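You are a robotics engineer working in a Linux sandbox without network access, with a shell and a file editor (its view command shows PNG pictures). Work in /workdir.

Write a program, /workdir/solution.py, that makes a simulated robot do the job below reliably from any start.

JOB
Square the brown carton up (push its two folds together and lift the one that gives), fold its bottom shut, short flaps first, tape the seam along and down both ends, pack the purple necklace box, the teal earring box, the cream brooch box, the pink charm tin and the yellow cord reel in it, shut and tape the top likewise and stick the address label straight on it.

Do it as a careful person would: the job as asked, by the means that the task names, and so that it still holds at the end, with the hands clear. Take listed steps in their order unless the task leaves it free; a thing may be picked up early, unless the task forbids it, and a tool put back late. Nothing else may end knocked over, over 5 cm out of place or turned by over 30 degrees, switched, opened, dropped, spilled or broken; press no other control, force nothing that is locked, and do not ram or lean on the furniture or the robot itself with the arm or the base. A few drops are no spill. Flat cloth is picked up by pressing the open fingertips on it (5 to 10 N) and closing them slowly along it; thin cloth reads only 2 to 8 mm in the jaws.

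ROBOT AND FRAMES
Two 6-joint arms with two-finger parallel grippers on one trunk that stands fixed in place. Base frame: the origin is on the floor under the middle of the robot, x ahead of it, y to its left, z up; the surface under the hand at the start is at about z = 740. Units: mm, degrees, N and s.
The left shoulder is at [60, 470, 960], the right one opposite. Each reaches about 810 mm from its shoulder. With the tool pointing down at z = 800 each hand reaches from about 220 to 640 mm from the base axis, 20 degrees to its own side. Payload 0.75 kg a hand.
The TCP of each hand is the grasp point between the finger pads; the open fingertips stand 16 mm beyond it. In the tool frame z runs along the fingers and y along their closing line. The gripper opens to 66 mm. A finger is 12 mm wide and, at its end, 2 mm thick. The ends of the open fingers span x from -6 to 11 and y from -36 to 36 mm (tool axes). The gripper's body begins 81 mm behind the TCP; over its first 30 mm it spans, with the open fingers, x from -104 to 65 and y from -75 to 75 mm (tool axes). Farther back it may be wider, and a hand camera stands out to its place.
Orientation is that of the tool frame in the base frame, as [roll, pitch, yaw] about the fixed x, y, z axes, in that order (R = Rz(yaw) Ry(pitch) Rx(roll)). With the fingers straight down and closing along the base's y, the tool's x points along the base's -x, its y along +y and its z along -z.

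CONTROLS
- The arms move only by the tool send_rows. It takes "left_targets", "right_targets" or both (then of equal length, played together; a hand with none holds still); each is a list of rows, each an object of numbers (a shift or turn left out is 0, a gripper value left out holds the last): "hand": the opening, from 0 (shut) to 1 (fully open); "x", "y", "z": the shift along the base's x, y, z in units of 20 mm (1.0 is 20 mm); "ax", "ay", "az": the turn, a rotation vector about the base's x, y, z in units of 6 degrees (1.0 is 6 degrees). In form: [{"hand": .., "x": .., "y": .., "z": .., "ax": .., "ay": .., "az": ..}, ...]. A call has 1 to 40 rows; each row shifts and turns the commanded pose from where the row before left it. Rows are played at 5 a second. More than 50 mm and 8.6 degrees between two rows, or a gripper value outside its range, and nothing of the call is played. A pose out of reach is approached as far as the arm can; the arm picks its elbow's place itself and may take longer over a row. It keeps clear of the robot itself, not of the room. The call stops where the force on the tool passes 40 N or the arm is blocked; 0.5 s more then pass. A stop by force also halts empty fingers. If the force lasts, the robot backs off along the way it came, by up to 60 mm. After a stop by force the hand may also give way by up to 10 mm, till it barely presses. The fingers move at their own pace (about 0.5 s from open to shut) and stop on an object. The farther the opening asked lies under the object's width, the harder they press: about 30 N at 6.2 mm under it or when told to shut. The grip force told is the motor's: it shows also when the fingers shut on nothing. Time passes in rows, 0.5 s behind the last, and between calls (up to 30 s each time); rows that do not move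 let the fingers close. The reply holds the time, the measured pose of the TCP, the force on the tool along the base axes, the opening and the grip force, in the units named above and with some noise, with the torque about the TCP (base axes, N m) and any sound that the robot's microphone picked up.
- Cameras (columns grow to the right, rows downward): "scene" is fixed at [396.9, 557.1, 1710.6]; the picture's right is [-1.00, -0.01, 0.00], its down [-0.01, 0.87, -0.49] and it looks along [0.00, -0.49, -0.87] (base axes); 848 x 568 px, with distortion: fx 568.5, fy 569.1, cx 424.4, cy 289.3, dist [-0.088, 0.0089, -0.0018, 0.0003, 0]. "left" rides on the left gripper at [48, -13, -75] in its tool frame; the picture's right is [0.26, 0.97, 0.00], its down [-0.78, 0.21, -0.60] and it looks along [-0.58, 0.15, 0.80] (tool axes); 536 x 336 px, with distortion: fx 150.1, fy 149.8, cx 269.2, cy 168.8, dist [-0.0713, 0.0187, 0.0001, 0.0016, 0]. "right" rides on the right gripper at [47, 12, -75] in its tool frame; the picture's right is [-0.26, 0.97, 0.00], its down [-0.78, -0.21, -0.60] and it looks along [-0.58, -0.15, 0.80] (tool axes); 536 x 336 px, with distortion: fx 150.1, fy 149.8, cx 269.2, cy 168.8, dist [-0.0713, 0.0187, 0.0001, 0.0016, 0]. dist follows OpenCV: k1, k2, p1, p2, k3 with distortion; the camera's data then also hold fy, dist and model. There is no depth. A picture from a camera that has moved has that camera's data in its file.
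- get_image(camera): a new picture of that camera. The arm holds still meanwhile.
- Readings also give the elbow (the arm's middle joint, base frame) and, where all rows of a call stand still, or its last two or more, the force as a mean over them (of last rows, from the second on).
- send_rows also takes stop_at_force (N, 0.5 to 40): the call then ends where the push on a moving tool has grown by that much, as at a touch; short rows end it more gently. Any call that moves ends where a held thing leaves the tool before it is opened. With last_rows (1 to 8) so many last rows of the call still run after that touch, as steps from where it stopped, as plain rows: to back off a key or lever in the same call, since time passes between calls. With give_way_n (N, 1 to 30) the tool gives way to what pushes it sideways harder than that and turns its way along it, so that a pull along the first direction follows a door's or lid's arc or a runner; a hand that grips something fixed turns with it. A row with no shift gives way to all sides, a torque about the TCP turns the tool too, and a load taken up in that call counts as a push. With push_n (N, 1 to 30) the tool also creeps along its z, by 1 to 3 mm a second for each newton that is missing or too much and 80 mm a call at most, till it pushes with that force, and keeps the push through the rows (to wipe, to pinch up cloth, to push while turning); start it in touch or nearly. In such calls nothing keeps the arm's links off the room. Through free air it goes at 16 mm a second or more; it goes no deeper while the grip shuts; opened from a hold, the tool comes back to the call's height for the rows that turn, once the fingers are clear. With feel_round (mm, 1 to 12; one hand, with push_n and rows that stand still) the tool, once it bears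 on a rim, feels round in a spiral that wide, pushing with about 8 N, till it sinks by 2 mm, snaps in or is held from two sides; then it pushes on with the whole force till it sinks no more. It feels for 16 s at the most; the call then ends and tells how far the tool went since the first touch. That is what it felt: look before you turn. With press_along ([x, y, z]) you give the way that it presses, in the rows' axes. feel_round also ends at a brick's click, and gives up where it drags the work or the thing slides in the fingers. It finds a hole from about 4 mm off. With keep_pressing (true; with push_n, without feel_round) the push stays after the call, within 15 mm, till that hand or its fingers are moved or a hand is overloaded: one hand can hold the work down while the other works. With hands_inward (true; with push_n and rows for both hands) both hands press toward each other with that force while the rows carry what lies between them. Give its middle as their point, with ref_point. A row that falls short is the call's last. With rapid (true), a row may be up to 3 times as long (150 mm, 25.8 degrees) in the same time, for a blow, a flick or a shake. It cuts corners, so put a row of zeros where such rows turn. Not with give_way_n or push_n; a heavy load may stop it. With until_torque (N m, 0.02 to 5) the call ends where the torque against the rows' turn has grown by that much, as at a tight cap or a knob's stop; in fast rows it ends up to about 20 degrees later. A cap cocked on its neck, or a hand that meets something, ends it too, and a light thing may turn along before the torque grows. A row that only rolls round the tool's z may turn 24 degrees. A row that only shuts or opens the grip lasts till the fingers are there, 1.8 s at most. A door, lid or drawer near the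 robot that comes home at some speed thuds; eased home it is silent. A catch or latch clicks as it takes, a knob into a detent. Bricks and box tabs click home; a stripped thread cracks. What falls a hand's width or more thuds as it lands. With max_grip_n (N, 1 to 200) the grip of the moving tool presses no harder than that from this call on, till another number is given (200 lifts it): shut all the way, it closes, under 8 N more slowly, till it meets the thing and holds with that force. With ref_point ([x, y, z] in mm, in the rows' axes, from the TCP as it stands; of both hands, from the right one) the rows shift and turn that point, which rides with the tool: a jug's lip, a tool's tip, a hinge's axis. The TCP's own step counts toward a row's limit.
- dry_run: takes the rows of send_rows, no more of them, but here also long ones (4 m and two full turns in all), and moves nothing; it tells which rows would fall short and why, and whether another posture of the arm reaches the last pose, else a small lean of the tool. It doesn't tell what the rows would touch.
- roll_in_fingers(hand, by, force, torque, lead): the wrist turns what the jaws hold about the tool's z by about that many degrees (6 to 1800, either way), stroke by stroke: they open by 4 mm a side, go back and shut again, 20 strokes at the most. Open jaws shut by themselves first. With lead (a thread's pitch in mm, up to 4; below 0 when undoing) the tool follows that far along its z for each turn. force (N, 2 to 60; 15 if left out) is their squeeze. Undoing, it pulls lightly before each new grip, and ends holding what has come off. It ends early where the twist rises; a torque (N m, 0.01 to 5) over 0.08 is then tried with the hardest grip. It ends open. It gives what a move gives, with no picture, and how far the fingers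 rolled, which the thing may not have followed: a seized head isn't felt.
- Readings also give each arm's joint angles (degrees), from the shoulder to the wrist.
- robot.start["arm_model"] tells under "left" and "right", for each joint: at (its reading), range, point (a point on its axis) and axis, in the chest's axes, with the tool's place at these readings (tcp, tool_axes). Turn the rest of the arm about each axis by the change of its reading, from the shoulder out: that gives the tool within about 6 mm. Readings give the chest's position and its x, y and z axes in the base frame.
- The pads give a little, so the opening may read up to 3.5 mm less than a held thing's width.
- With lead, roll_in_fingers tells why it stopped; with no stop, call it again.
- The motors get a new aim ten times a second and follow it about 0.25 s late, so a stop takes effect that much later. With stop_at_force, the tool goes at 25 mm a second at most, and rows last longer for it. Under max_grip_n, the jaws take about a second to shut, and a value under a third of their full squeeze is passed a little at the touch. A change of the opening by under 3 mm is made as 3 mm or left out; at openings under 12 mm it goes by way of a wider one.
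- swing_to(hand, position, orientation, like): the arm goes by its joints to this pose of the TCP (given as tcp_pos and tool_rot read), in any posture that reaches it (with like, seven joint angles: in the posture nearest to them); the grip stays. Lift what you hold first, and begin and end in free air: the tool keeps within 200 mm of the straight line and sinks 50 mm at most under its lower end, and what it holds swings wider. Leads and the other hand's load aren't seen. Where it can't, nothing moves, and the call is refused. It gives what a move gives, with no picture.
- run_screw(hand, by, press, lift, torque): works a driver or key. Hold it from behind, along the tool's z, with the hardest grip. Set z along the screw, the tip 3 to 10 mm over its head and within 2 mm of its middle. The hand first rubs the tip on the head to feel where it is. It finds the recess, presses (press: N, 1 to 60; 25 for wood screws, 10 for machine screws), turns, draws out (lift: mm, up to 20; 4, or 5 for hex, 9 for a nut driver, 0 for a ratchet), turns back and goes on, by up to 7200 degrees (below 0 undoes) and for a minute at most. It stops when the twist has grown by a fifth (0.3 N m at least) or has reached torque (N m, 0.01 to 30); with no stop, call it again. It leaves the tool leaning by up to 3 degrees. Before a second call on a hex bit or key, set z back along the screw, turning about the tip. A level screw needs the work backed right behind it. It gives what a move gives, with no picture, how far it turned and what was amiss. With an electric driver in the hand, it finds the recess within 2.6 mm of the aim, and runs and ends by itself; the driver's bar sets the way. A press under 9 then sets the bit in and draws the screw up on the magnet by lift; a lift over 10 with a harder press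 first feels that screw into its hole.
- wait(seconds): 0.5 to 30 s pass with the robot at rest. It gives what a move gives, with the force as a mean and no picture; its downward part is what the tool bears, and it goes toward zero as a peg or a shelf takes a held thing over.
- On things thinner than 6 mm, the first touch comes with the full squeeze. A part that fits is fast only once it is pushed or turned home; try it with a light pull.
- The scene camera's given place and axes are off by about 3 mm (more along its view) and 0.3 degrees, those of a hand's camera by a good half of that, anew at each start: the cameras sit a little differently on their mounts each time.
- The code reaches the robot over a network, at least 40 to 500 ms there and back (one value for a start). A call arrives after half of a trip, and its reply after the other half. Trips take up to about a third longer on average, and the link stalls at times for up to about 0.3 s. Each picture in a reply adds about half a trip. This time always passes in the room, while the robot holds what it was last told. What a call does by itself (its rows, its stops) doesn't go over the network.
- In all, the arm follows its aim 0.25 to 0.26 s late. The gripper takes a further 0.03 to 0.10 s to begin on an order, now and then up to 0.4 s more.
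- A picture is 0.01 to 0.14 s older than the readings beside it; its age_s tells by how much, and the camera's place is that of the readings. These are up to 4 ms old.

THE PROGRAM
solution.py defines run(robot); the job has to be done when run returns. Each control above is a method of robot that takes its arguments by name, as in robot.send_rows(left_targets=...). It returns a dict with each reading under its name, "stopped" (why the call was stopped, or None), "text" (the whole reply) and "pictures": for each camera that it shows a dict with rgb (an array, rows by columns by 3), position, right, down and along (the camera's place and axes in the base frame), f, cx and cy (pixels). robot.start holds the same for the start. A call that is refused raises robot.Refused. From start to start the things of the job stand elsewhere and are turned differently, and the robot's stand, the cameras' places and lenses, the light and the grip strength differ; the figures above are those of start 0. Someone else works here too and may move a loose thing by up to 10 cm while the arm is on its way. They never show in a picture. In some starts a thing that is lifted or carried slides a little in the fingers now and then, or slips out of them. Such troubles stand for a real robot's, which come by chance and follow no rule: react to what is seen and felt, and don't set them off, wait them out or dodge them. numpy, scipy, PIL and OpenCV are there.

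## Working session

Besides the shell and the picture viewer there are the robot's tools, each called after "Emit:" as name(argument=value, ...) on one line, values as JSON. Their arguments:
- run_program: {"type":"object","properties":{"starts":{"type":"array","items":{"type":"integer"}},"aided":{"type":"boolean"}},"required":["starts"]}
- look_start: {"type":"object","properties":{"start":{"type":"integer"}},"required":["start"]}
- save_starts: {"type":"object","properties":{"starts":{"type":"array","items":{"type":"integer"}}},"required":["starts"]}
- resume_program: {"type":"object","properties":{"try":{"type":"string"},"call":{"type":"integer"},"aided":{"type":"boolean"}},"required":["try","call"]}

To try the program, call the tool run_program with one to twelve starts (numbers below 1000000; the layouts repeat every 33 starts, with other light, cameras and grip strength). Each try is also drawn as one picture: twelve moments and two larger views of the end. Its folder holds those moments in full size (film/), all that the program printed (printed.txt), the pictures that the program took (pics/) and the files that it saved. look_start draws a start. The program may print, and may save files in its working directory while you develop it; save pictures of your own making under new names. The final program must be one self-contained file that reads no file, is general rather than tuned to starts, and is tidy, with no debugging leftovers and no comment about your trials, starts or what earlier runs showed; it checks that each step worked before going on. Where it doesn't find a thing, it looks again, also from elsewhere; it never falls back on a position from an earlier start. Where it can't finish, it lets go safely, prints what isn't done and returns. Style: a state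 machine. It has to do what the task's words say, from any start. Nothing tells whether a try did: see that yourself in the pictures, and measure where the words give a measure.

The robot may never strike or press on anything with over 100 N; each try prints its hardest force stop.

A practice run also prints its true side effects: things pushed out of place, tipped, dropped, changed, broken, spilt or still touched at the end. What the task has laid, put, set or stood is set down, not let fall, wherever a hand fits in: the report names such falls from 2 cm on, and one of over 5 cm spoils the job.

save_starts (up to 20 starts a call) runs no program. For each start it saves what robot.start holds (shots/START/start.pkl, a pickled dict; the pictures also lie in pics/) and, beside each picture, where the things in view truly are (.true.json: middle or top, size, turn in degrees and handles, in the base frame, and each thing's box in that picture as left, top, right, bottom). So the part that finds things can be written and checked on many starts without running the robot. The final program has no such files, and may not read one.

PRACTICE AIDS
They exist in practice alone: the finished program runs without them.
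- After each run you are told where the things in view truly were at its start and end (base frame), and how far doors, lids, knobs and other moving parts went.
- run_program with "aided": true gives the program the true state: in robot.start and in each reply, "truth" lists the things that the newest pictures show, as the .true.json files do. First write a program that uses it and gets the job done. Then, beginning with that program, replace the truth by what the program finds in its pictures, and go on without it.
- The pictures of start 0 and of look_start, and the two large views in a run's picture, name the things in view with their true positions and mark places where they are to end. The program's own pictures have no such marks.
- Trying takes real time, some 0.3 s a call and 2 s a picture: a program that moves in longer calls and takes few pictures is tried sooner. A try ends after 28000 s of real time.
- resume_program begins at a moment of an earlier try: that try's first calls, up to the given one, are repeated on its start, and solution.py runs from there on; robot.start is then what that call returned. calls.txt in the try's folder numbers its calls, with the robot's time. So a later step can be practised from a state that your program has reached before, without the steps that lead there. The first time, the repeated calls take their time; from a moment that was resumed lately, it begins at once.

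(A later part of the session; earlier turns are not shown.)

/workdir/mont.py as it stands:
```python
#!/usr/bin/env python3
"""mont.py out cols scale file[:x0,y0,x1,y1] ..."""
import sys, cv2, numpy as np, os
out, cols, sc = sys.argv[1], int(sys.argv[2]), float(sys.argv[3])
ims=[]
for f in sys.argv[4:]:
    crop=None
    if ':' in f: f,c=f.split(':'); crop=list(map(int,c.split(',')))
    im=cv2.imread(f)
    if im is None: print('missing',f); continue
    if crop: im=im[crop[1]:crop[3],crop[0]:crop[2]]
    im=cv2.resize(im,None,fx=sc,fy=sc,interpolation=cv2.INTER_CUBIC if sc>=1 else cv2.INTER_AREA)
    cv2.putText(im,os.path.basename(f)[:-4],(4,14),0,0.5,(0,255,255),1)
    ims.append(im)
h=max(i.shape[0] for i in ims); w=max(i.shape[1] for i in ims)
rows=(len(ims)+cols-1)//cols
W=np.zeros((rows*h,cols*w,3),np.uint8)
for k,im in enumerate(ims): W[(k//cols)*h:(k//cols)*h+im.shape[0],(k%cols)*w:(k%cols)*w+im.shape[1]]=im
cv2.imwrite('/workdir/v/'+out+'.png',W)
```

Emit:
run_program(starts=[173,174,175,176,177,178,179,180,181,182,183,188])

```text
start 173: the program ran to its end; ended at 1805 s after 763 calls; force stops 0; side effects: none; picture: runs/161_start173/film.png
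truly, at the start (base frame, mm): brown carton middle [439.0, 102.0, 742.0], turned -79.0 degrees; purple necklace box middle [390.0, 424.0, 765.0], turned 67.0 degrees; brown carton inside top [396.0, 93.0, 818.0], turned -79.0 degrees; teal earring box middle [468.0, 345.0, 767.0], turned 67.0 degrees; cream brooch box middle [500.0, 433.0, 766.0], turned 67.0 degrees; pink charm tin middle [562.0, 311.0, 768.0], turned 70.0 degrees; yellow cord reel middle [594.0, 400.0, 769.0], turned 70.0 degrees; address label middle [447.0, -462.0, 815.0], turned -76.0 degrees; brown carton back bottom flap middle [380.0, -62.0, 751.0], turned to 0.0 degrees (shut 90.0, open 0.0); brown carton front bottom flap middle [352.0, 85.0, 742.0], turned to 0.0 degrees (shut 90.0, open 0.0); brown carton left bottom flap middle [350.0, 121.0, 748.0], turned to 0.0 degrees (shut 90.0, open 0.0); brown carton back wall middle [467.0, -46.0, 751.0], turned to 178.0 degrees (shut 90.0, open 0.0); brown carton left wall middle [433.0, 136.0, 748.0], turned to 2.0 degrees (shut 90.0, open 0.0); grey project board middle [489.0, 388.0, 745.0], turned 70.0 degrees; brown carton back top flap middle [554.0, -29.0, 751.0], turned to 0.0 degrees (shut 90.0, open 0.0); brown carton front top flap middle [527.0, 118.0, 742.0], turned to 0.0 degrees (shut 90.0, open 0.0)
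truly, at the end (base frame, mm): brown carton middle [311.0, -120.0, 792.0], turned 146.0 degrees; address label middle [373.0, -33.0, 845.0], turned 56.0 degrees; brown carton front top flap middle [333.0, -88.0, 843.0], turned to 90.2 degrees (shut 90.0, open 0.0); brown carton left top flap middle [412.0, -97.0, 836.0], turned to 94.7 degrees (shut 90.0, open 0.0); brown carton back top flap middle [371.0, -20.0, 843.0], turned to 90.4 degrees (shut 90.0, open 0.0); brown carton right top flap middle [291.0, -12.0, 837.0], turned to 92.8 degrees (shut 90.0, open 0.0); red tape gun middle [484.0, -295.0, 769.0], turned -2.0 degrees; brown carton right wall middle [259.0, 8.0, 792.0], turned to 87.5 degrees (shut 90.0, open 0.0); brown carton back wall middle [392.0, 11.0, 792.0], turned to 92.5 degrees (shut 90.0, open 0.0); label feeder middle [472.0, -456.0, 777.0], turned -76.0 degrees; grey project board middle [489.0, 388.0, 745.0], turned 70.0 degrees
truly, parts that move: brown carton back bottom flap turns from 90 (shut) to 0 (open) degrees: 0 at the start, -0.8 to 90.5 on the way, 90 at the end; brown carton front bottom flap turns from 90 (shut) to 0 (open) degrees: 0 at the start, 0 to 90.5 on the way, 90 at the end; brown carton left bottom flap turns from 90 (shut) to 0 (open) degrees: 0 at the start, 0 to 161.3 on the way, 89.7 at the end; brown carton back wall turns from 90 (shut) to 0 (open) degrees: 178 at the start, 45 to 178 on the way, 92.5 at the end; brown carton left wall turns from 90 (shut) to 0 (open) degrees: 2 at the start, 2 to 135 on the way, 87.5 at the end; brown carton back top flap turns from 90 (shut) to 0 (open) degrees: 0 at the start, -115.1 to 90.4 on the way, 90.4 at the end; brown carton front top flap turns from 90 (shut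) to 0 (open) degrees: 0 at the start, -115 to 90.4 on the way, 90.2 at the end; brown carton left top flap turns from 90 (shut) to 0 (open) degrees: 0 at the start, -0.2 to 158.3 on the way, 94.7 at the end
The carton is packed, taped and labelled.

start 174: the program ran to its end; ended at 1547 s after 850 calls; force stops 0; side effects: none; picture: runs/161_start174/film.png
truly, at the start (base frame, mm): brown carton middle [417.0, 33.0, 742.0], turned -69.0 degrees; purple necklace box middle [665.0, 303.0, 765.0], turned -122.0 degrees; brown carton inside top [375.0, 17.0, 818.0], turned -69.0 degrees; teal earring box middle [600.0, 394.0, 767.0], turned -122.0 degrees; cream brooch box middle [555.0, 311.0, 766.0], turned -122.0 degrees; pink charm tin middle [512.0, 442.0, 768.0], turned -119.0 degrees; yellow cord reel middle [467.0, 359.0, 769.0], turned -119.0 degrees; address label middle [428.0, -488.0, 815.0], turned -55.0 degrees; brown carton back bottom flap middle [387.0, -139.0, 751.0], turned to 0.0 degrees (shut 90.0, open 0.0); brown carton front bottom flap middle [334.0, 1.0, 742.0], turned to 0.0 degrees (shut 90.0, open 0.0); brown carton back wall middle [470.0, -108.0, 751.0], turned to 178.0 degrees (shut 90.0, open 0.0); brown carton left bottom flap middle [325.0, 36.0, 748.0], turned to 0.0 degrees (shut 90.0, open 0.0); brown carton left wall middle [405.0, 65.0, 748.0], turned to 2.0 degrees (shut 90.0, open 0.0); grey project board middle [573.0, 354.0, 745.0], turned -119.0 degrees; brown carton back top flap middle [553.0, -76.0, 751.0], turned to 0.0 degrees (shut 90.0, open 0.0); brown carton left top flap middle [484.0, 95.0, 748.0], turned to 0.0 degrees (shut 90.0, open 0.0)
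truly, at the end (base frame, mm): brown carton middle [322.0, -120.0, 792.0], turned 147.0 degrees; address label middle [381.0, -33.0, 845.0], turned 57.0 degrees; brown carton front top flap middle [343.0, -88.0, 843.0], turned to 90.2 degrees (shut 90.0, open 0.0); brown carton left top flap middle [422.0, -96.0, 836.0], turned to 94.3 degrees (shut 90.0, open 0.0); brown carton back top flap middle [380.0, -20.0, 843.0], turned to 90.4 degrees (shut 90.0, open 0.0); brown carton right top flap middle [301.0, -12.0, 836.0], turned to 95.3 degrees (shut 90.0, open 0.0); red tape gun middle [478.0, -293.0, 769.0], turned 5.0 degrees; brown carton right wall middle [268.0, 8.0, 792.0], turned to 87.5 degrees (shut 90.0, open 0.0); brown carton back wall middle [401.0, 12.0, 792.0], turned to 92.5 degrees (shut 90.0, open 0.0); label feeder middle [449.0, -473.0, 777.0], turned -55.0 degrees
truly, parts that move: brown carton back bottom flap turns from 90 (shut) to 0 (open) degrees: 0 at the start, 0 to 90.5 on the way, 90.1 at the end; brown carton front bottom flap turns from 90 (shut) to 0 (open) degrees: 0 at the start, -0.3 to 90.4 on the way, 90 at the end; brown carton back wall turns from 90 (shut) to 0 (open) degrees: 178 at the start, 45 to 178 on the way, 92.5 at the end; brown carton left bottom flap turns from 90 (shut) to 0 (open) degrees: 0 at the start, -0.2 to 160.4 on the way, 89.7 at the end; brown carton left wall turns from 90 (shut) to 0 (open) degrees: 2 at the start, 2 to 135 on the way, 87.5 at the end; brown carton back top flap turns from 90 (shut) to 0 (open) degrees: 0 at the start, -119.5 to 90.5 on the way, 90.4 at the end; brown carton left top flap turns from 90 (shut) to 0 (open) degrees: 0 at the start, 0 to 157.9 on the way, 94.3 at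 the end; brown carton front top flap turns from 90 (shut) to 0 (open) degrees: 0 at the start, -114.6 to 90.4 on the way, 90.2 at the end
square: the folds do not give
The carton is packed, taped and labelled.

start 175: the program ran to its end; ended at 1553 s after 812 calls; force stops 0; side effects: none; picture: runs/161_start175/film.png
truly, at the start (base frame, mm): brown carton middle [380.0, 63.0, 742.0], turned -89.0 degrees; purple necklace box middle [567.0, 317.0, 765.0], turned -113.0 degrees; brown carton inside top [335.0, 63.0, 818.0], turned -89.0 degrees; teal earring box middle [489.0, 396.0, 767.0], turned -113.0 degrees; cream brooch box middle [457.0, 307.0, 766.0], turned -113.0 degrees; pink charm tin middle [395.0, 429.0, 768.0], turned -110.0 degrees; yellow cord reel middle [363.0, 341.0, 769.0], turned -110.0 degrees; address label middle [354.0, -460.0, 815.0], turned -90.0 degrees; brown carton back bottom flap middle [292.0, -87.0, 751.0], turned to 0.0 degrees (shut 90.0, open 0.0); brown carton front bottom flap middle [291.0, 63.0, 742.0], turned to 0.0 degrees (shut 90.0, open 0.0); grey project board middle [468.0, 352.0, 745.0], turned -110.0 degrees; brown carton left bottom flap middle [295.0, 98.0, 748.0], turned to 0.0 degrees (shut 90.0, open 0.0); brown carton back wall middle [381.0, -86.0, 751.0], turned to 178.0 degrees (shut 90.0, open 0.0); brown carton left wall middle [380.0, 99.0, 748.0], turned to 2.0 degrees (shut 90.0, open 0.0); brown carton left top flap middle [465.0, 99.0, 748.0], turned to 0.0 degrees (shut 90.0, open 0.0); brown carton back top flap middle [470.0, -86.0, 751.0], turned to 0.0 degrees (shut 90.0, open 0.0)
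truly, at the end (base frame, mm): brown carton middle [314.0, -121.0, 792.0], turned 146.0 degrees; address label middle [375.0, -33.0, 845.0], turned 56.0 degrees; brown carton front top flap middle [335.0, -90.0, 843.0], turned to 90.1 degrees (shut 90.0, open 0.0); brown carton left top flap middle [415.0, -99.0, 836.0], turned to 94.4 degrees (shut 90.0, open 0.0); brown carton back top flap middle [373.0, -22.0, 843.0], turned to 90.4 degrees (shut 90.0, open 0.0); brown carton right top flap middle [294.0, -13.0, 836.0], turned to 94.8 degrees (shut 90.0, open 0.0); brown carton left wall middle [447.0, -119.0, 792.0], turned to 87.5 degrees (shut 90.0, open 0.0); red tape gun middle [461.0, -328.0, 769.0], turned 8.0 degrees; brown carton right wall middle [262.0, 7.0, 792.0], turned to 87.5 degrees (shut 90.0, open 0.0); label feeder middle [380.0, -460.0, 777.0], turned -90.0 degrees; brown carton back wall middle [395.0, 9.0, 792.0], turned to 92.5 degrees (shut 90.0, open 0.0); grey project board middle [468.0, 352.0, 745.0], turned -110.0 degrees
truly, parts that move: brown carton back bottom flap turns from 90 (shut) to 0 (open) degrees: 0 at the start, -0.6 to 90.5 on the way, 90.3 at the end; brown carton front bottom flap turns from 90 (shut) to 0 (open) degrees: 0 at the start, -0.6 to 90.4 on the way, 90 at the end; brown carton left bottom flap turns from 90 (shut) to 0 (open) degrees: 0 at the start, -0.3 to 159.8 on the way, 89.7 at the end; brown carton back wall turns from 90 (shut) to 0 (open) degrees: 178 at the start, 45 to 178 on the way, 92.5 at the end; brown carton left wall turns from 90 (shut) to 0 (open) degrees: 2 at the start, 2 to 135 on the way, 87.5 at the end; brown carton left top flap turns from 90 (shut) to 0 (open) degrees: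 0 at the start, 0 to 158.1 on the way, 94.4 at the end; brown carton back top flap turns from 90 (shut) to 0 (open) degrees: 0 at the start, -116.4 to 90.4 on the way, 90.4 at the end; brown carton front top flap turns from 90 (shut) to 0 (open) degrees: 0 at the start, -117.2 to 90.4 on the way, 90.1 at the end
square: the folds do not give
return_gun: stopped in row 5 (right hand): the held thing left the tool; the commanded pose is now the measured one
The carton is packed, taped and labelled.

start 176: the program ran to its end; ended at 1479 s after 786 calls; force stops 0; side effects: none; picture: runs/161_start176/film.png
truly, at the start (base frame, mm): brown carton middle [421.0, 55.0, 742.0], turned -86.0 degrees; purple necklace box middle [616.0, 483.0, 765.0], turned -15.0 degrees; brown carton inside top [376.0, 52.0, 818.0], turned -86.0 degrees; teal earring box middle [548.0, 395.0, 767.0], turned -15.0 degrees; cream brooch box middle [640.0, 375.0, 766.0], turned -15.0 degrees; pink charm tin middle [527.0, 297.0, 768.0], turned -12.0 degrees; yellow cord reel middle [619.0, 278.0, 769.0], turned -12.0 degrees; address label middle [454.0, -429.0, 815.0], turned -89.0 degrees; brown carton back bottom flap middle [342.0, -100.0, 751.0], turned to 0.1 degrees (shut 90.0, open 0.0); brown carton front bottom flap middle [332.0, 49.0, 742.0], turned to 0.1 degrees (shut 90.0, open 0.0); brown carton left bottom flap middle [334.0, 84.0, 748.0], turned to 0.1 degrees (shut 90.0, open 0.0); brown carton back wall middle [431.0, -95.0, 751.0], turned to 178.0 degrees (shut 90.0, open 0.0); brown carton left wall middle [419.0, 90.0, 748.0], turned to 2.0 degrees (shut 90.0, open 0.0); grey project board middle [594.0, 380.0, 745.0], turned -12.0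 degrees; brown carton left top flap middle [503.0, 96.0, 748.0], turned to 0.1 degrees (shut 90.0, open 0.0); brown carton back top flap middle [520.0, -89.0, 751.0], turned to 0.1 degrees (shut 90.0, open 0.0)
truly, at the end (base frame, mm): brown carton middle [319.0, -121.0, 792.0], turned 146.0 degrees; address label middle [379.0, -35.0, 845.0], turned 55.0 degrees; brown carton front top flap middle [340.0, -90.0, 843.0], turned to 90.2 degrees (shut 90.0, open 0.0); brown carton left top flap middle [419.0, -99.0, 836.0], turned to 94.7 degrees (shut 90.0, open 0.0); brown carton back top flap middle [379.0, -23.0, 843.0], turned to 90.4 degrees (shut 90.0, open 0.0); brown carton right top flap middle [299.0, -13.0, 836.0], turned to 95.3 degrees (shut 90.0, open 0.0); brown carton right wall middle [267.0, 7.0, 792.0], turned to 87.5 degrees (shut 90.0, open 0.0); brown carton back wall middle [400.0, 9.0, 792.0], turned to 92.5 degrees (shut 90.0, open 0.0); label feeder middle [480.0, -428.0, 777.0], turned -89.0 degrees; red tape gun middle [551.0, -269.0, 769.0], turned -4.0 degrees
truly, parts that move: brown carton back bottom flap turns from 90 (shut) to 0 (open) degrees: 0.1 at the start, 0 to 90.5 on the way, 90.2 at the end; brown carton front bottom flap turns from 90 (shut) to 0 (open) degrees: 0.1 at the start, -0.2 to 90.4 on the way, 90 at the end; brown carton left bottom flap turns from 90 (shut) to 0 (open) degrees: 0.1 at the start, 0.1 to 157.1 on the way, 89.7 at the end; brown carton back wall turns from 90 (shut) to 0 (open) degrees: 178 at the start, 45 to 178 on the way, 92.5 at the end; brown carton left wall turns from 90 (shut) to 0 (open) degrees: 2 at the start, 2 to 135 on the way, 87.5 at the end; brown carton left top flap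 turns from 90 (shut) to 0 (open) degrees: 0.1 at the start, 0.1 to 158.6 on the way, 94.7 at the end; brown carton back top flap turns from 90 (shut) to 0 (open) degrees: 0.1 at the start, -110.7 to 90.5 on the way, 90.4 at the end; brown carton front top flap turns from 90 (shut) to 0 (open) degrees: 0.1 at the start, -115.9 to 90.4 on the way, 90.2 at the end
The carton is packed, taped and labelled.

start 177: the program ran to its end; ended at 1665 s after 785 calls; force stops 0; side effects: none; picture: runs/161_start177/film.png
truly, at the start (base frame, mm): brown carton middle [436.0, 58.0, 742.0], turned -71.0 degrees; purple necklace box middle [556.0, 484.0, 765.0], turned -21.0 degrees; brown carton inside top [394.0, 43.0, 818.0], turned -71.0 degrees; teal earring box middle [479.0, 405.0, 767.0], turned -22.0 degrees; cream brooch box middle [568.0, 375.0, 766.0], turned -21.0 degrees; pink charm tin middle [447.0, 310.0, 768.0], turned -19.0 degrees; yellow cord reel middle [536.0, 280.0, 769.0], turned -19.0 degrees; address label middle [380.0, -427.0, 815.0], turned -111.0 degrees; brown carton back bottom flap middle [401.0, -113.0, 751.0], turned to 0.0 degrees (shut 90.0, open 0.0); brown carton front bottom flap middle [352.0, 29.0, 742.0], turned to 0.0 degrees (shut 90.0, open 0.0); brown carton left bottom flap middle [344.0, 63.0, 748.0], turned to 0.0 degrees (shut 90.0, open 0.0); brown carton back wall middle [485.0, -84.0, 751.0], turned to 178.0 degrees (shut 90.0, open 0.0); brown carton left wall middle [424.0, 91.0, 748.0], turned to 2.0 degrees (shut 90.0, open 0.0); brown carton back top flap middle [569.0, -54.0, 751.0], turned to 0.0 degrees (shut 90.0, open 0.0); red tape gun middle [486.0, -255.0, 769.0], turned -9.0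 degrees; brown carton front top flap middle [520.0, 87.0, 742.0], turned to 0.0 degrees (shut 90.0, open 0.0)
truly, at the end (base frame, mm): brown carton middle [318.0, -118.0, 792.0], turned 146.0 degrees; address label middle [378.0, -33.0, 845.0], turned 56.0 degrees; brown carton front top flap middle [340.0, -87.0, 843.0], turned to 90.2 degrees (shut 90.0, open 0.0); brown carton left top flap middle [419.0, -95.0, 836.0], turned to 94.8 degrees (shut 90.0, open 0.0); brown carton back top flap middle [377.0, -19.0, 843.0], turned to 90.4 degrees (shut 90.0, open 0.0); brown carton right top flap middle [298.0, -10.0, 836.0], turned to 94.3 degrees (shut 90.0, open 0.0); label feeder middle [404.0, -436.0, 777.0], turned -111.0 degrees; red tape gun middle [489.0, -256.0, 769.0], turned -9.0 degrees; brown carton right wall middle [266.0, 10.0, 792.0], turned to 87.5 degrees (shut 90.0, open 0.0); brown carton back wall middle [399.0, 13.0, 792.0], turned to 92.5 degrees (shut 90.0, open 0.0); grey project board middle [523.0, 385.0, 745.0], turned -19.0 degrees
truly, parts that move: brown carton back bottom flap turns from 90 (shut) to 0 (open) degrees: 0 at the start, -1.8 to 90.4 on the way, 90.2 at the end; brown carton front bottom flap turns from 90 (shut) to 0 (open) degrees: 0 at the start, -3 to 90.4 on the way, 90 at the end; brown carton left bottom flap turns from 90 (shut) to 0 (open) degrees: 0 at the start, 0 to 158.4 on the way, 89.7 at the end; brown carton back wall turns from 90 (shut) to 0 (open) degrees: 178 at the start, 45 to 178 on the way, 92.5 at the end; brown carton left wall turns from 90 (shut) to 0 (open) degrees: 2 at the start, 2 to 135 on the way, 87.5 at the end; brown carton back top flap turns from 90 (shut) to 0 (open)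 degrees: 0 at the start, -115.6 to 90.4 on the way, 90.4 at the end; brown carton front top flap turns from 90 (shut) to 0 (open) degrees: 0 at the start, -116.9 to 90.4 on the way, 90.2 at the end; brown carton left top flap turns from 90 (shut) to 0 (open) degrees: 0 at the start, 0 to 158.9 on the way, 94.8 at the end
The carton is packed, taped and labelled.

start 178: the program ran to its end; ended at 1852 s after 849 calls; force stops 0; side effects: none; picture: runs/161_start178/film.png
truly, at the start (base frame, mm): purple necklace box middle [709.0, 307.0, 765.0], turned -75.0 degrees; brown carton inside top [380.0, 13.0, 818.0], turned -93.0 degrees; teal earring box middle [599.0, 323.0, 767.0], turned -75.0 degrees; cream brooch box middle [628.0, 233.0, 766.0], turned -75.0 degrees; pink charm tin middle [504.0, 292.0, 768.0], turned -72.0 degrees; yellow cord reel middle [533.0, 203.0, 769.0], turned -72.0 degrees; address label middle [393.0, -562.0, 815.0], turned -56.0 degrees; brown carton back bottom flap middle [328.0, -134.0, 751.0], turned to 0.0 degrees (shut 90.0, open 0.0); brown carton front bottom flap middle [336.0, 15.0, 742.0], turned to 0.0 degrees (shut 90.0, open 0.0); brown carton back wall middle [417.0, -139.0, 751.0], turned to 178.0 degrees (shut 90.0, open 0.0); brown carton left bottom flap middle [341.0, 50.0, 748.0], turned to 0.0 degrees (shut 90.0, open 0.0); brown carton left wall middle [426.0, 46.0, 748.0], turned to 2.0 degrees (shut 90.0, open 0.0); brown carton left top flap middle [511.0, 41.0, 748.0], turned to 0.0 degrees (shut 90.0, open 0.0); brown carton back top flap middle [505.0, -144.0, 751.0], turned to 0.0 degrees (shut 90.0, open 0.0); brown carton front top flap middle [513.0, 6.0, 742.0],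 turned to 0.0 degrees (shut 90.0, open 0.0); grey project board middle [609.0, 275.0, 745.0], turned -72.0 degrees
truly, at the end (base frame, mm): brown carton middle [321.0, -114.0, 792.0], turned 145.0 degrees; address label middle [382.0, -26.0, 845.0], turned 55.0 degrees; brown carton front top flap middle [343.0, -82.0, 843.0], turned to 90.2 degrees (shut 90.0, open 0.0); brown carton left top flap middle [422.0, -92.0, 837.0], turned to 93.2 degrees (shut 90.0, open 0.0); brown carton back top flap middle [382.0, -15.0, 843.0], turned to 90.4 degrees (shut 90.0, open 0.0); brown carton right top flap middle [302.0, -5.0, 835.0], turned to 95.5 degrees (shut 90.0, open 0.0); brown carton left wall middle [454.0, -113.0, 792.0], turned to 87.5 degrees (shut 90.0, open 0.0); red tape gun middle [436.0, -345.0, 769.0], turned 8.0 degrees; brown carton right wall middle [270.0, 15.0, 792.0], turned to 87.5 degrees (shut 90.0, open 0.0); brown carton back wall middle [403.0, 16.0, 792.0], turned to 92.5 degrees (shut 90.0, open 0.0)
truly, parts that move: brown carton back bottom flap turns from 90 (shut) to 0 (open) degrees: 0 at the start, -1.5 to 90.5 on the way, 90 at the end; brown carton front bottom flap turns from 90 (shut) to 0 (open) degrees: 0 at the start, -0.6 to 90.5 on the way, 90 at the end; brown carton back wall turns from 90 (shut) to 0 (open) degrees: 178 at the start, 45 to 178 on the way, 92.5 at the end; brown carton left bottom flap turns from 90 (shut) to 0 (open) degrees: 0 at the start, 0 to 160.1 on the way, 89.7 at the end; brown carton left wall turns from 90 (shut) to 0 (open) degrees: 2 at the start, 2 to 135 on the way, 87.5 at the end; brown carton left top flap turns from 90 (shut) to 0 (open) degrees: 0 at the start, 0 to 156.1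 on the way, 93.2 at the end; brown carton back top flap turns from 90 (shut) to 0 (open) degrees: 0 at the start, -117 to 90.5 on the way, 90.4 at the end; brown carton front top flap turns from 90 (shut) to 0 (open) degrees: 0 at the start, -114.1 to 90.4 on the way, 90.2 at the end
fetch_label: the right hand stops 45 mm short
The carton is packed, taped and labelled.

start 179: the program ran to its end; ended at 1604 s after 780 calls; force stops 0; side effects: none; picture: runs/161_start179/film.png
truly, at the start (base frame, mm): brown carton middle [425.0, 90.0, 742.0], turned -94.0 degrees; purple necklace box middle [388.0, 464.0, 765.0], turned 43.0 degrees; brown carton inside top [381.0, 93.0, 818.0], turned -94.0 degrees; teal earring box middle [427.0, 361.0, 767.0], turned 43.0 degrees; cream brooch box middle [492.0, 429.0, 766.0], turned 44.0 degrees; pink charm tin middle [500.0, 292.0, 768.0], turned 46.0 degrees; yellow cord reel middle [565.0, 360.0, 769.0], turned 46.0 degrees; address label middle [397.0, -435.0, 815.0], turned -82.0 degrees; grey project board middle [464.0, 392.0, 745.0], turned 46.0 degrees; brown carton back bottom flap middle [327.0, -54.0, 751.0], turned to 0.0 degrees (shut 90.0, open 0.0); brown carton front bottom flap middle [337.0, 96.0, 742.0], turned to 0.0 degrees (shut 90.0, open 0.0); brown carton left bottom flap middle [343.0, 131.0, 748.0], turned to 0.0 degrees (shut 90.0, open 0.0); brown carton back wall middle [415.0, -60.0, 751.0], turned to 178.0 degrees (shut 90.0, open 0.0); brown carton left wall middle [428.0, 125.0, 748.0], turned to 2.0 degrees (shut 90.0, open 0.0); brown carton back top flap middle [504.0, -66.0, 751.0], turned to 0.0 degrees (shut 90.0, open 0.0); brown carton front top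 flap middle [514.0, 84.0, 742.0], turned to 0.0 degrees (shut 90.0, open 0.0)
truly, at the end (base frame, mm): brown carton middle [321.0, -120.0, 792.0], turned 146.0 degrees; address label middle [383.0, -33.0, 845.0], turned 55.0 degrees; brown carton front top flap middle [342.0, -88.0, 843.0], turned to 90.2 degrees (shut 90.0, open 0.0); brown carton left top flap middle [422.0, -97.0, 836.0], turned to 94.7 degrees (shut 90.0, open 0.0); brown carton back top flap middle [381.0, -21.0, 843.0], turned to 90.4 degrees (shut 90.0, open 0.0); brown carton right top flap middle [301.0, -12.0, 835.0], turned to 95.5 degrees (shut 90.0, open 0.0); red tape gun middle [435.0, -243.0, 769.0], turned -1.0 degrees; brown carton right wall middle [269.0, 9.0, 792.0], turned to 87.5 degrees (shut 90.0, open 0.0); label feeder middle [422.0, -432.0, 777.0], turned -82.0 degrees; brown carton back wall middle [402.0, 11.0, 792.0], turned to 92.5 degrees (shut 90.0, open 0.0); grey project board middle [464.0, 392.0, 745.0], turned 46.0 degrees
truly, parts that move: brown carton back bottom flap turns from 90 (shut) to 0 (open) degrees: 0 at the start, 0 to 90.5 on the way, 90.2 at the end; brown carton front bottom flap turns from 90 (shut) to 0 (open) degrees: 0 at the start, -0.7 to 90.5 on the way, 90 at the end; brown carton left bottom flap turns from 90 (shut) to 0 (open) degrees: 0 at the start, 0 to 160.2 on the way, 89.7 at the end; brown carton back wall turns from 90 (shut) to 0 (open) degrees: 178 at the start, 45 to 178 on the way, 92.5 at the end; brown carton left wall turns from 90 (shut) to 0 (open) degrees: 2 at the start, 2 to 135 on the way, 87.5 at the end; brown carton back top flap turns from 90 (shut) to 0 (open) degrees: 0 at the start, -116.4 to 90.5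 on the way, 90.4 at the end; brown carton front top flap turns from 90 (shut) to 0 (open) degrees: 0 at the start, -115.9 to 90.4 on the way, 90.2 at the end; brown carton left top flap turns from 90 (shut) to 0 (open) degrees: 0 at the start, 0 to 158.8 on the way, 94.7 at the end
The carton is packed, taped and labelled.

start 180: the program ran to its end; ended at 1687 s after 775 calls; force stops 0; side effects: none; picture: runs/161_start180/film.png
truly, at the start (base frame, mm): brown carton middle [389.0, 63.0, 742.0], turned -83.0 degrees; purple necklace box middle [600.0, 318.0, 765.0], turned -107.0 degrees; brown carton inside top [345.0, 58.0, 818.0], turned -83.0 degrees; teal earring box middle [516.0, 389.0, 767.0], turned -108.0 degrees; cream brooch box middle [492.0, 298.0, 766.0], turned -107.0 degrees; pink charm tin middle [419.0, 415.0, 768.0], turned -105.0 degrees; yellow cord reel middle [395.0, 324.0, 769.0], turned -105.0 degrees; address label middle [405.0, -442.0, 815.0], turned -76.0 degrees; brown carton back bottom flap middle [320.0, -96.0, 751.0], turned to 0.0 degrees (shut 90.0, open 0.0); brown carton back wall middle [408.0, -85.0, 751.0], turned to 178.0 degrees (shut 90.0, open 0.0); brown carton front bottom flap middle [301.0, 52.0, 742.0], turned to 0.0 degrees (shut 90.0, open 0.0); brown carton back top flap middle [496.0, -74.0, 751.0], turned to 0.0 degrees (shut 90.0, open 0.0); brown carton left bottom flap middle [301.0, 88.0, 748.0], turned to 0.0 degrees (shut 90.0, open 0.0); brown carton left wall middle [385.0, 98.0, 748.0], turned to 2.0 degrees (shut 90.0, open 0.0); brown carton front top flap middle [477.0, 74.0, 742.0], turned to 0.0 degrees (shut 90.0, open 0.0); brown carton left top flap middle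 [469.0, 109.0, 748.0], turned to 0.0 degrees (shut 90.0, open 0.0)
truly, at the end (base frame, mm): brown carton middle [326.0, -122.0, 792.0], turned 148.0 degrees; address label middle [383.0, -33.0, 845.0], turned 59.0 degrees; brown carton front top flap middle [346.0, -90.0, 843.0], turned to 90.2 degrees (shut 90.0, open 0.0); brown carton left top flap middle [426.0, -96.0, 836.0], turned to 94.8 degrees (shut 90.0, open 0.0); brown carton back top flap middle [382.0, -21.0, 843.0], turned to 90.4 degrees (shut 90.0, open 0.0); brown carton right top flap middle [302.0, -15.0, 837.0], turned to 93.8 degrees (shut 90.0, open 0.0); brown carton left wall middle [459.0, -115.0, 792.0], turned to 87.5 degrees (shut 90.0, open 0.0); label feeder middle [430.0, -436.0, 777.0], turned -76.0 degrees; red tape gun middle [504.0, -258.0, 769.0], turned -6.0 degrees; brown carton right wall middle [269.0, 4.0, 792.0], turned to 87.5 degrees (shut 90.0, open 0.0); brown carton back wall middle [402.0, 11.0, 792.0], turned to 92.5 degrees (shut 90.0, open 0.0); grey project board middle [499.0, 344.0, 745.0], turned -105.0 degrees
truly, parts that move: brown carton back bottom flap turns from 90 (shut) to 0 (open) degrees: 0 at the start, -0.7 to 90.5 on the way, 90.2 at the end; brown carton back wall turns from 90 (shut) to 0 (open) degrees: 178 at the start, 45 to 178 on the way, 92.5 at the end; brown carton front bottom flap turns from 90 (shut) to 0 (open) degrees: 0 at the start, -0.9 to 90.3 on the way, 90 at the end; brown carton back top flap turns from 90 (shut) to 0 (open) degrees: 0 at the start, -115.5 to 90.4 on the way, 90.4 at the end; brown carton left bottom flap turns from 90 (shut) to 0 (open) degrees: 0 at the start, -0.1 to 160.4 on the way, 89.7 at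 the end; brown carton left wall turns from 90 (shut) to 0 (open) degrees: 2 at the start, 2 to 135 on the way, 87.5 at the end; brown carton front top flap turns from 90 (shut) to 0 (open) degrees: 0 at the start, -115.3 to 90.4 on the way, 90.2 at the end; brown carton left top flap turns from 90 (shut) to 0 (open) degrees: 0 at the start, 0 to 158.9 on the way, 94.8 at the end
The carton is packed, taped and labelled.

start 181: the program ran to its end; ended at 1588 s after 808 calls; force stops 0; side effects: none; picture: runs/161_start181/film.png
truly, at the start (base frame, mm): brown carton middle [462.0, 26.0, 742.0], turned -91.0 degrees; purple necklace box middle [679.0, 273.0, 765.0], turned -123.0 degrees; brown carton inside top [418.0, 28.0, 818.0], turned -91.0 degrees; teal earring box middle [616.0, 365.0, 767.0], turned -123.0 degrees; cream brooch box middle [569.0, 284.0, 766.0], turned -123.0 degrees; pink charm tin middle [530.0, 415.0, 768.0], turned -120.0 degrees; yellow cord reel middle [483.0, 334.0, 769.0], turned -120.0 degrees; address label middle [335.0, -466.0, 815.0], turned -108.0 degrees; brown carton back bottom flap middle [370.0, -121.0, 751.0], turned to 0.0 degrees (shut 90.0, open 0.0); brown carton front bottom flap middle [373.0, 29.0, 742.0], turned to 0.0 degrees (shut 90.0, open 0.0); brown carton left bottom flap middle [378.0, 64.0, 748.0], turned to 0.0 degrees (shut 90.0, open 0.0); brown carton back wall middle [458.0, -123.0, 751.0], turned to 178.0 degrees (shut 90.0, open 0.0); grey project board middle [588.0, 326.0, 745.0], turned -120.0 degrees; brown carton left wall middle [463.0, 62.0, 748.0], turned to 2.0 degrees (shut 90.0, open 0.0); brown carton back top flap middle [547.0, -126.0, 751.0],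 turned to 0.0 degrees (shut 90.0, open 0.0); brown carton front top flap middle [551.0, 24.0, 742.0], turned to 0.0 degrees (shut 90.0, open 0.0)
truly, at the end (base frame, mm): brown carton middle [316.0, -122.0, 792.0], turned 148.0 degrees; address label middle [376.0, -33.0, 845.0], turned 58.0 degrees; brown carton front top flap middle [336.0, -90.0, 843.0], turned to 90.2 degrees (shut 90.0, open 0.0); brown carton left top flap middle [416.0, -96.0, 836.0], turned to 94.6 degrees (shut 90.0, open 0.0); brown carton back top flap middle [372.0, -21.0, 843.0], turned to 90.4 degrees (shut 90.0, open 0.0); brown carton right top flap middle [293.0, -15.0, 836.0], turned to 94.8 degrees (shut 90.0, open 0.0); red tape gun middle [469.0, -294.0, 769.0], turned 0.0 degrees; brown carton right wall middle [260.0, 5.0, 792.0], turned to 87.5 degrees (shut 90.0, open 0.0); brown carton back wall middle [393.0, 11.0, 792.0], turned to 92.5 degrees (shut 90.0, open 0.0); label feeder middle [360.0, -474.0, 777.0], turned -108.0 degrees
truly, parts that move: brown carton back bottom flap turns from 90 (shut) to 0 (open) degrees: 0 at the start, -0.5 to 90.5 on the way, 90.2 at the end; brown carton front bottom flap turns from 90 (shut) to 0 (open) degrees: 0 at the start, -0.3 to 90.4 on the way, 90 at the end; brown carton left bottom flap turns from 90 (shut) to 0 (open) degrees: 0 at the start, -0.1 to 159.9 on the way, 89.7 at the end; brown carton back wall turns from 90 (shut) to 0 (open) degrees: 178 at the start, 45 to 178 on the way, 92.5 at the end; brown carton left wall turns from 90 (shut) to 0 (open) degrees: 2 at the start, 2 to 135 on the way, 87.5 at the end; brown carton back top flap turns from 90 (shut) to 0 (open) degrees: 0 at the start, -114.9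 to 90.4 on the way, 90.4 at the end; brown carton front top flap turns from 90 (shut) to 0 (open) degrees: 0 at the start, -117.2 to 90.4 on the way, 90.2 at the end; brown carton left top flap turns from 90 (shut) to 0 (open) degrees: 0 at the start, 0 to 158.5 on the way, 94.6 at the end
The carton is packed, taped and labelled.

start 182: the program ran to its end; ended at 1608 s after 767 calls; force stops 0; side effects: none; picture: runs/161_start182/film.png
truly, at the start (base frame, mm): brown carton middle [430.0, 40.0, 742.0], turned -90.0 degrees; purple necklace box middle [444.0, 409.0, 765.0], turned 42.0 degrees; brown carton inside top [385.0, 40.0, 818.0], turned -90.0 degrees; teal earring box middle [482.0, 304.0, 767.0], turned 42.0 degrees; cream brooch box middle [548.0, 371.0, 766.0], turned 42.0 degrees; pink charm tin middle [553.0, 234.0, 768.0], turned 45.0 degrees; yellow cord reel middle [619.0, 301.0, 769.0], turned 45.0 degrees; address label middle [406.0, -486.0, 815.0], turned -120.0 degrees; brown carton back bottom flap middle [341.0, -110.0, 751.0], turned to 0.0 degrees (shut 90.0, open 0.0); brown carton front bottom flap middle [341.0, 40.0, 742.0], turned to 0.0 degrees (shut 90.0, open 0.0); brown carton left bottom flap middle [345.0, 75.0, 748.0], turned to 0.0 degrees (shut 90.0, open 0.0); brown carton back wall middle [430.0, -110.0, 751.0], turned to 178.0 degrees (shut 90.0, open 0.0); brown carton left wall middle [430.0, 75.0, 748.0], turned to 2.0 degrees (shut 90.0, open 0.0); grey project board middle [519.0, 335.0, 745.0], turned 45.0 degrees; brown carton back top flap middle [519.0, -110.0, 751.0], turned to 0.0 degrees (shut 90.0, open 0.0); brown carton front top flap middle [519.0, 40.0, 742.0], turned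 to 0.0 degrees (shut 90.0, open 0.0)
truly, at the end (base frame, mm): brown carton middle [315.0, -124.0, 792.0], turned 147.0 degrees; address label middle [376.0, -34.0, 845.0], turned 57.0 degrees; brown carton front top flap middle [336.0, -92.0, 843.0], turned to 90.2 degrees (shut 90.0, open 0.0); brown carton left top flap middle [415.0, -100.0, 836.0], turned to 94.7 degrees (shut 90.0, open 0.0); brown carton back top flap middle [373.0, -24.0, 843.0], turned to 90.4 degrees (shut 90.0, open 0.0); brown carton right top flap middle [293.0, -16.0, 836.0], turned to 94.1 degrees (shut 90.0, open 0.0); red tape gun middle [443.0, -287.0, 769.0], turned -8.0 degrees; brown carton right wall middle [261.0, 4.0, 792.0], turned to 87.5 degrees (shut 90.0, open 0.0); brown carton back wall middle [394.0, 8.0, 792.0], turned to 92.5 degrees (shut 90.0, open 0.0); grey project board middle [519.0, 335.0, 745.0], turned 45.0 degrees; label feeder middle [428.0, -499.0, 777.0], turned -120.0 degrees
truly, parts that move: brown carton back bottom flap turns from 90 (shut) to 0 (open) degrees: 0 at the start, -1.7 to 90.5 on the way, 90.3 at the end; brown carton front bottom flap turns from 90 (shut) to 0 (open) degrees: 0 at the start, -1.4 to 90.5 on the way, 90.1 at the end; brown carton left bottom flap turns from 90 (shut) to 0 (open) degrees: 0 at the start, -0.4 to 159.8 on the way, 89.7 at the end; brown carton back wall turns from 90 (shut) to 0 (open) degrees: 178 at the start, 45 to 178 on the way, 92.5 at the end; brown carton left wall turns from 90 (shut) to 0 (open) degrees: 2 at the start, 2 to 135 on the way, 87.5 at the end; brown carton back top flap turns from 90 (shut) to 0 (open) degrees: 0 at the start, -115 to 90.4 on the way, 90.4 at the end; brown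 carton front top flap turns from 90 (shut) to 0 (open) degrees: 0 at the start, -116.3 to 90.4 on the way, 90.2 at the end; brown carton left top flap turns from 90 (shut) to 0 (open) degrees: 0 at the start, 0 to 158.6 on the way, 94.7 at the end
The carton is packed, taped and labelled.

start 183: the program ran to its end; ended at 1985 s after 931 calls; force stops 3, the hardest at 44 N; side effects: none; picture: runs/161_start183/film.png
truly, at the start (base frame, mm): brown carton middle [372.0, 98.0, 742.0], turned -93.0 degrees; purple necklace box middle [447.0, 338.0, 765.0], turned 89.0 degrees; brown carton inside top [328.0, 100.0, 818.0], turned -93.0 degrees; teal earring box middle [548.0, 293.0, 767.0], turned 89.0 degrees; cream brooch box middle [545.0, 387.0, 766.0], turned 89.0 degrees; pink charm tin middle [648.0, 295.0, 768.0], turned 92.0 degrees; yellow cord reel middle [645.0, 389.0, 769.0], turned 92.0 degrees; address label middle [327.0, -414.0, 815.0], turned -80.0 degrees; grey project board middle [552.0, 341.0, 745.0], turned 92.0 degrees; brown carton back bottom flap middle [275.0, -47.0, 751.0], turned to 0.0 degrees (shut 90.0, open 0.0); brown carton back wall middle [364.0, -52.0, 751.0], turned to 178.0 degrees (shut 90.0, open 0.0); brown carton front bottom flap middle [284.0, 103.0, 742.0], turned to 0.0 degrees (shut 90.0, open 0.0); brown carton left wall middle [374.0, 133.0, 748.0], turned to 2.0 degrees (shut 90.0, open 0.0); brown carton left bottom flap middle [290.0, 138.0, 748.0], turned to 0.0 degrees (shut 90.0, open 0.0); brown carton back top flap middle [452.0, -57.0, 751.0], turned to 0.0 degrees (shut 90.0, open 0.0); brown carton left top flap middle [459.0, 128.0, 748.0], turned to 0.0 degrees (shut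 90.0, open 0.0)
truly, at the end (base frame, mm): brown carton middle [315.0, -118.0, 792.0], turned 146.0 degrees; address label middle [356.0, -56.0, 845.0], turned -34.0 degrees; brown carton front top flap middle [336.0, -86.0, 843.0], turned to 90.2 degrees (shut 90.0, open 0.0); brown carton left top flap middle [415.0, -94.0, 836.0], turned to 94.4 degrees (shut 90.0, open 0.0); brown carton back top flap middle [374.0, -18.0, 843.0], turned to 90.4 degrees (shut 90.0, open 0.0); brown carton right top flap middle [294.0, -10.0, 835.0], turned to 95.7 degrees (shut 90.0, open 0.0); red tape gun middle [437.0, -252.0, 769.0], turned -1.0 degrees; label feeder middle [353.0, -410.0, 777.0], turned -81.0 degrees; brown carton right wall middle [262.0, 10.0, 792.0], turned to 87.5 degrees (shut 90.0, open 0.0); brown carton back wall middle [395.0, 14.0, 792.0], turned to 92.5 degrees (shut 90.0, open 0.0)
truly, parts that move: brown carton back bottom flap turns from 90 (shut) to 0 (open) degrees: 0 at the start, -0.2 to 90.5 on the way, 90 at the end; brown carton back wall turns from 90 (shut) to 0 (open) degrees: 178 at the start, 45 to 178 on the way, 92.5 at the end; brown carton front bottom flap turns from 90 (shut) to 0 (open) degrees: 0 at the start, -0.2 to 90.5 on the way, 90 at the end; brown carton left wall turns from 90 (shut) to 0 (open) degrees: 2 at the start, 2 to 135 on the way, 87.5 at the end; brown carton left bottom flap turns from 90 (shut) to 0 (open) degrees: 0 at the start, -0.4 to 160.2 on the way, 89.7 at the end; brown carton back top flap turns from 90 (shut) to 0 (open) degrees: 0 at the start, -118.2 to 90.5 on the way, 90.4 at the end; brown carton left top flap turns from 90 (shut) to 0 (open) degrees: 0 at the start, -0.1 to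 158 on the way, 94.4 at the end; brown carton front top flap turns from 90 (shut) to 0 (open) degrees: 0 at the start, -117.1 to 90.4 on the way, 90.2 at the end
make_room: stopped in row 6 (right hand): the force on the tool passed its limit at 40 N
The tape has parted; another strip is laid.
fetch_label: stopped in row 3 (right hand): the force on the tool passed its limit at 40 N
fetch_label: stopped in row 3 (right hand): the force on the tool passed its limit at 44 N
The carton is packed, taped and labelled.

start 188: the program ran to its end; ended at 1484 s after 801 calls; force stops 0; side effects: none; picture: runs/161_start188/film.png
truly, at the start (base frame, mm): brown carton middle [430.0, 40.0, 742.0], turned -90.0 degrees; purple necklace box middle [641.0, 285.0, 765.0], turned -105.0 degrees; brown carton inside top [385.0, 40.0, 818.0], turned -90.0 degrees; teal earring box middle [553.0, 352.0, 767.0], turned -105.0 degrees; cream brooch box middle [534.0, 260.0, 766.0], turned -104.0 degrees; pink charm tin middle [455.0, 372.0, 768.0], turned -102.0 degrees; yellow cord reel middle [436.0, 280.0, 769.0], turned -102.0 degrees; address label middle [354.0, -460.0, 815.0], turned -90.0 degrees; brown carton back bottom flap middle [341.0, -110.0, 751.0], turned to 0.0 degrees (shut 90.0, open 0.0); grey project board middle [538.0, 306.0, 745.0], turned -102.0 degrees; brown carton right bottom flap middle [345.0, -145.0, 744.0], turned to -0.0 degrees (shut 90.0, open 0.0); brown carton front bottom flap middle [341.0, 40.0, 742.0], turned to 0.0 degrees (shut 90.0, open 0.0); brown carton back wall middle [430.0, -110.0, 751.0], turned to 178.0 degrees (shut 90.0, open 0.0); brown carton left bottom flap middle [345.0, 75.0, 748.0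], turned to 0.0 degrees (shut 90.0, open 0.0); brown carton left wall middle [430.0, 75.0, 748.0], turned to 2.0 degrees (shut 90.0, open 0.0); brown carton back top flap middle [519.0, -110.0, 751.0], turned to 0.0 degrees (shut 90.0, open 0.0)
truly, at the end (base frame, mm): brown carton middle [322.0, -124.0, 792.0], turned 148.0 degrees; address label middle [381.0, -37.0, 845.0], turned 58.0 degrees; brown carton front top flap middle [343.0, -91.0, 843.0], turned to 90.3 degrees (shut 90.0, open 0.0); brown carton left top flap middle [422.0, -98.0, 836.0], turned to 94.7 degrees (shut 90.0, open 0.0); brown carton back top flap middle [379.0, -23.0, 843.0], turned to 90.4 degrees (shut 90.0, open 0.0); brown carton right top flap middle [299.0, -16.0, 836.0], turned to 95.2 degrees (shut 90.0, open 0.0); brown carton left wall middle [455.0, -117.0, 792.0], turned to 87.5 degrees (shut 90.0, open 0.0); red tape gun middle [467.0, -299.0, 769.0], turned -1.0 degrees; label feeder middle [380.0, -460.0, 777.0], turned -90.0 degrees; brown carton right wall middle [266.0, 3.0, 792.0], turned to 87.5 degrees (shut 90.0, open 0.0); brown carton back wall middle [399.0, 9.0, 792.0], turned to 92.5 degrees (shut 90.0, open 0.0); grey project board middle [538.0, 306.0, 745.0], turned -102.0 degrees
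truly, parts that move: brown carton back bottom flap turns from 90 (shut) to 0 (open) degrees: 0 at the start, -1.2 to 90.5 on the way, 90.2 at the end; brown carton right bottom flap turns from 90 (shut) to 0 (open) degrees: -0 at the start, -0.5 to 160.7 on the way, 89.8 at the end; brown carton front bottom flap turns from 90 (shut) to 0 (open) degrees: 0 at the start, -1 to 90.4 on the way, 90 at the end; brown carton back wall turns from 90 (shut) to 0 (open) degrees: 178 at the start, 45 to 178 on the way, 92.5 at the end; brown carton left bottom flap turns from 90 (shut) to 0 (open) degrees: 0 at the start, -0.2 to 158.8 on the way, 89.7 at the end; brown carton left wall turns from 90 (shut) to 0 (open) degrees: 2 at the start, 2 to 135 on the way, 87.5 at the end; brown carton back top flap turns from 90 (shut) to 0 (open) degrees: 0 at the start, -116.4 to 90.5 on the way, 90.4 at the end; brown carton left top flap turns from 90 (shut) to 0 (open) degrees: 0 at the start, 0 to 158.8 on the way, 94.7 at the end
The carton is packed, taped and labelled.
```

```bash
cd /workdir; cmp solution.py old/solution_160.py && echo same; cd exp; python3 ends.py 161_ ; cp ../v/m.png ../v/ends161.png; cd ..; python3 mont.py m 4 0.6 runs/161_start*/film/11_*; ls runs | grep 161_
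```

```text
same
161_start173
161_start174
161_start175
161_start176
161_start177
161_start178
161_start179
161_start180
161_start181
161_start182
161_start183
161_start188
```

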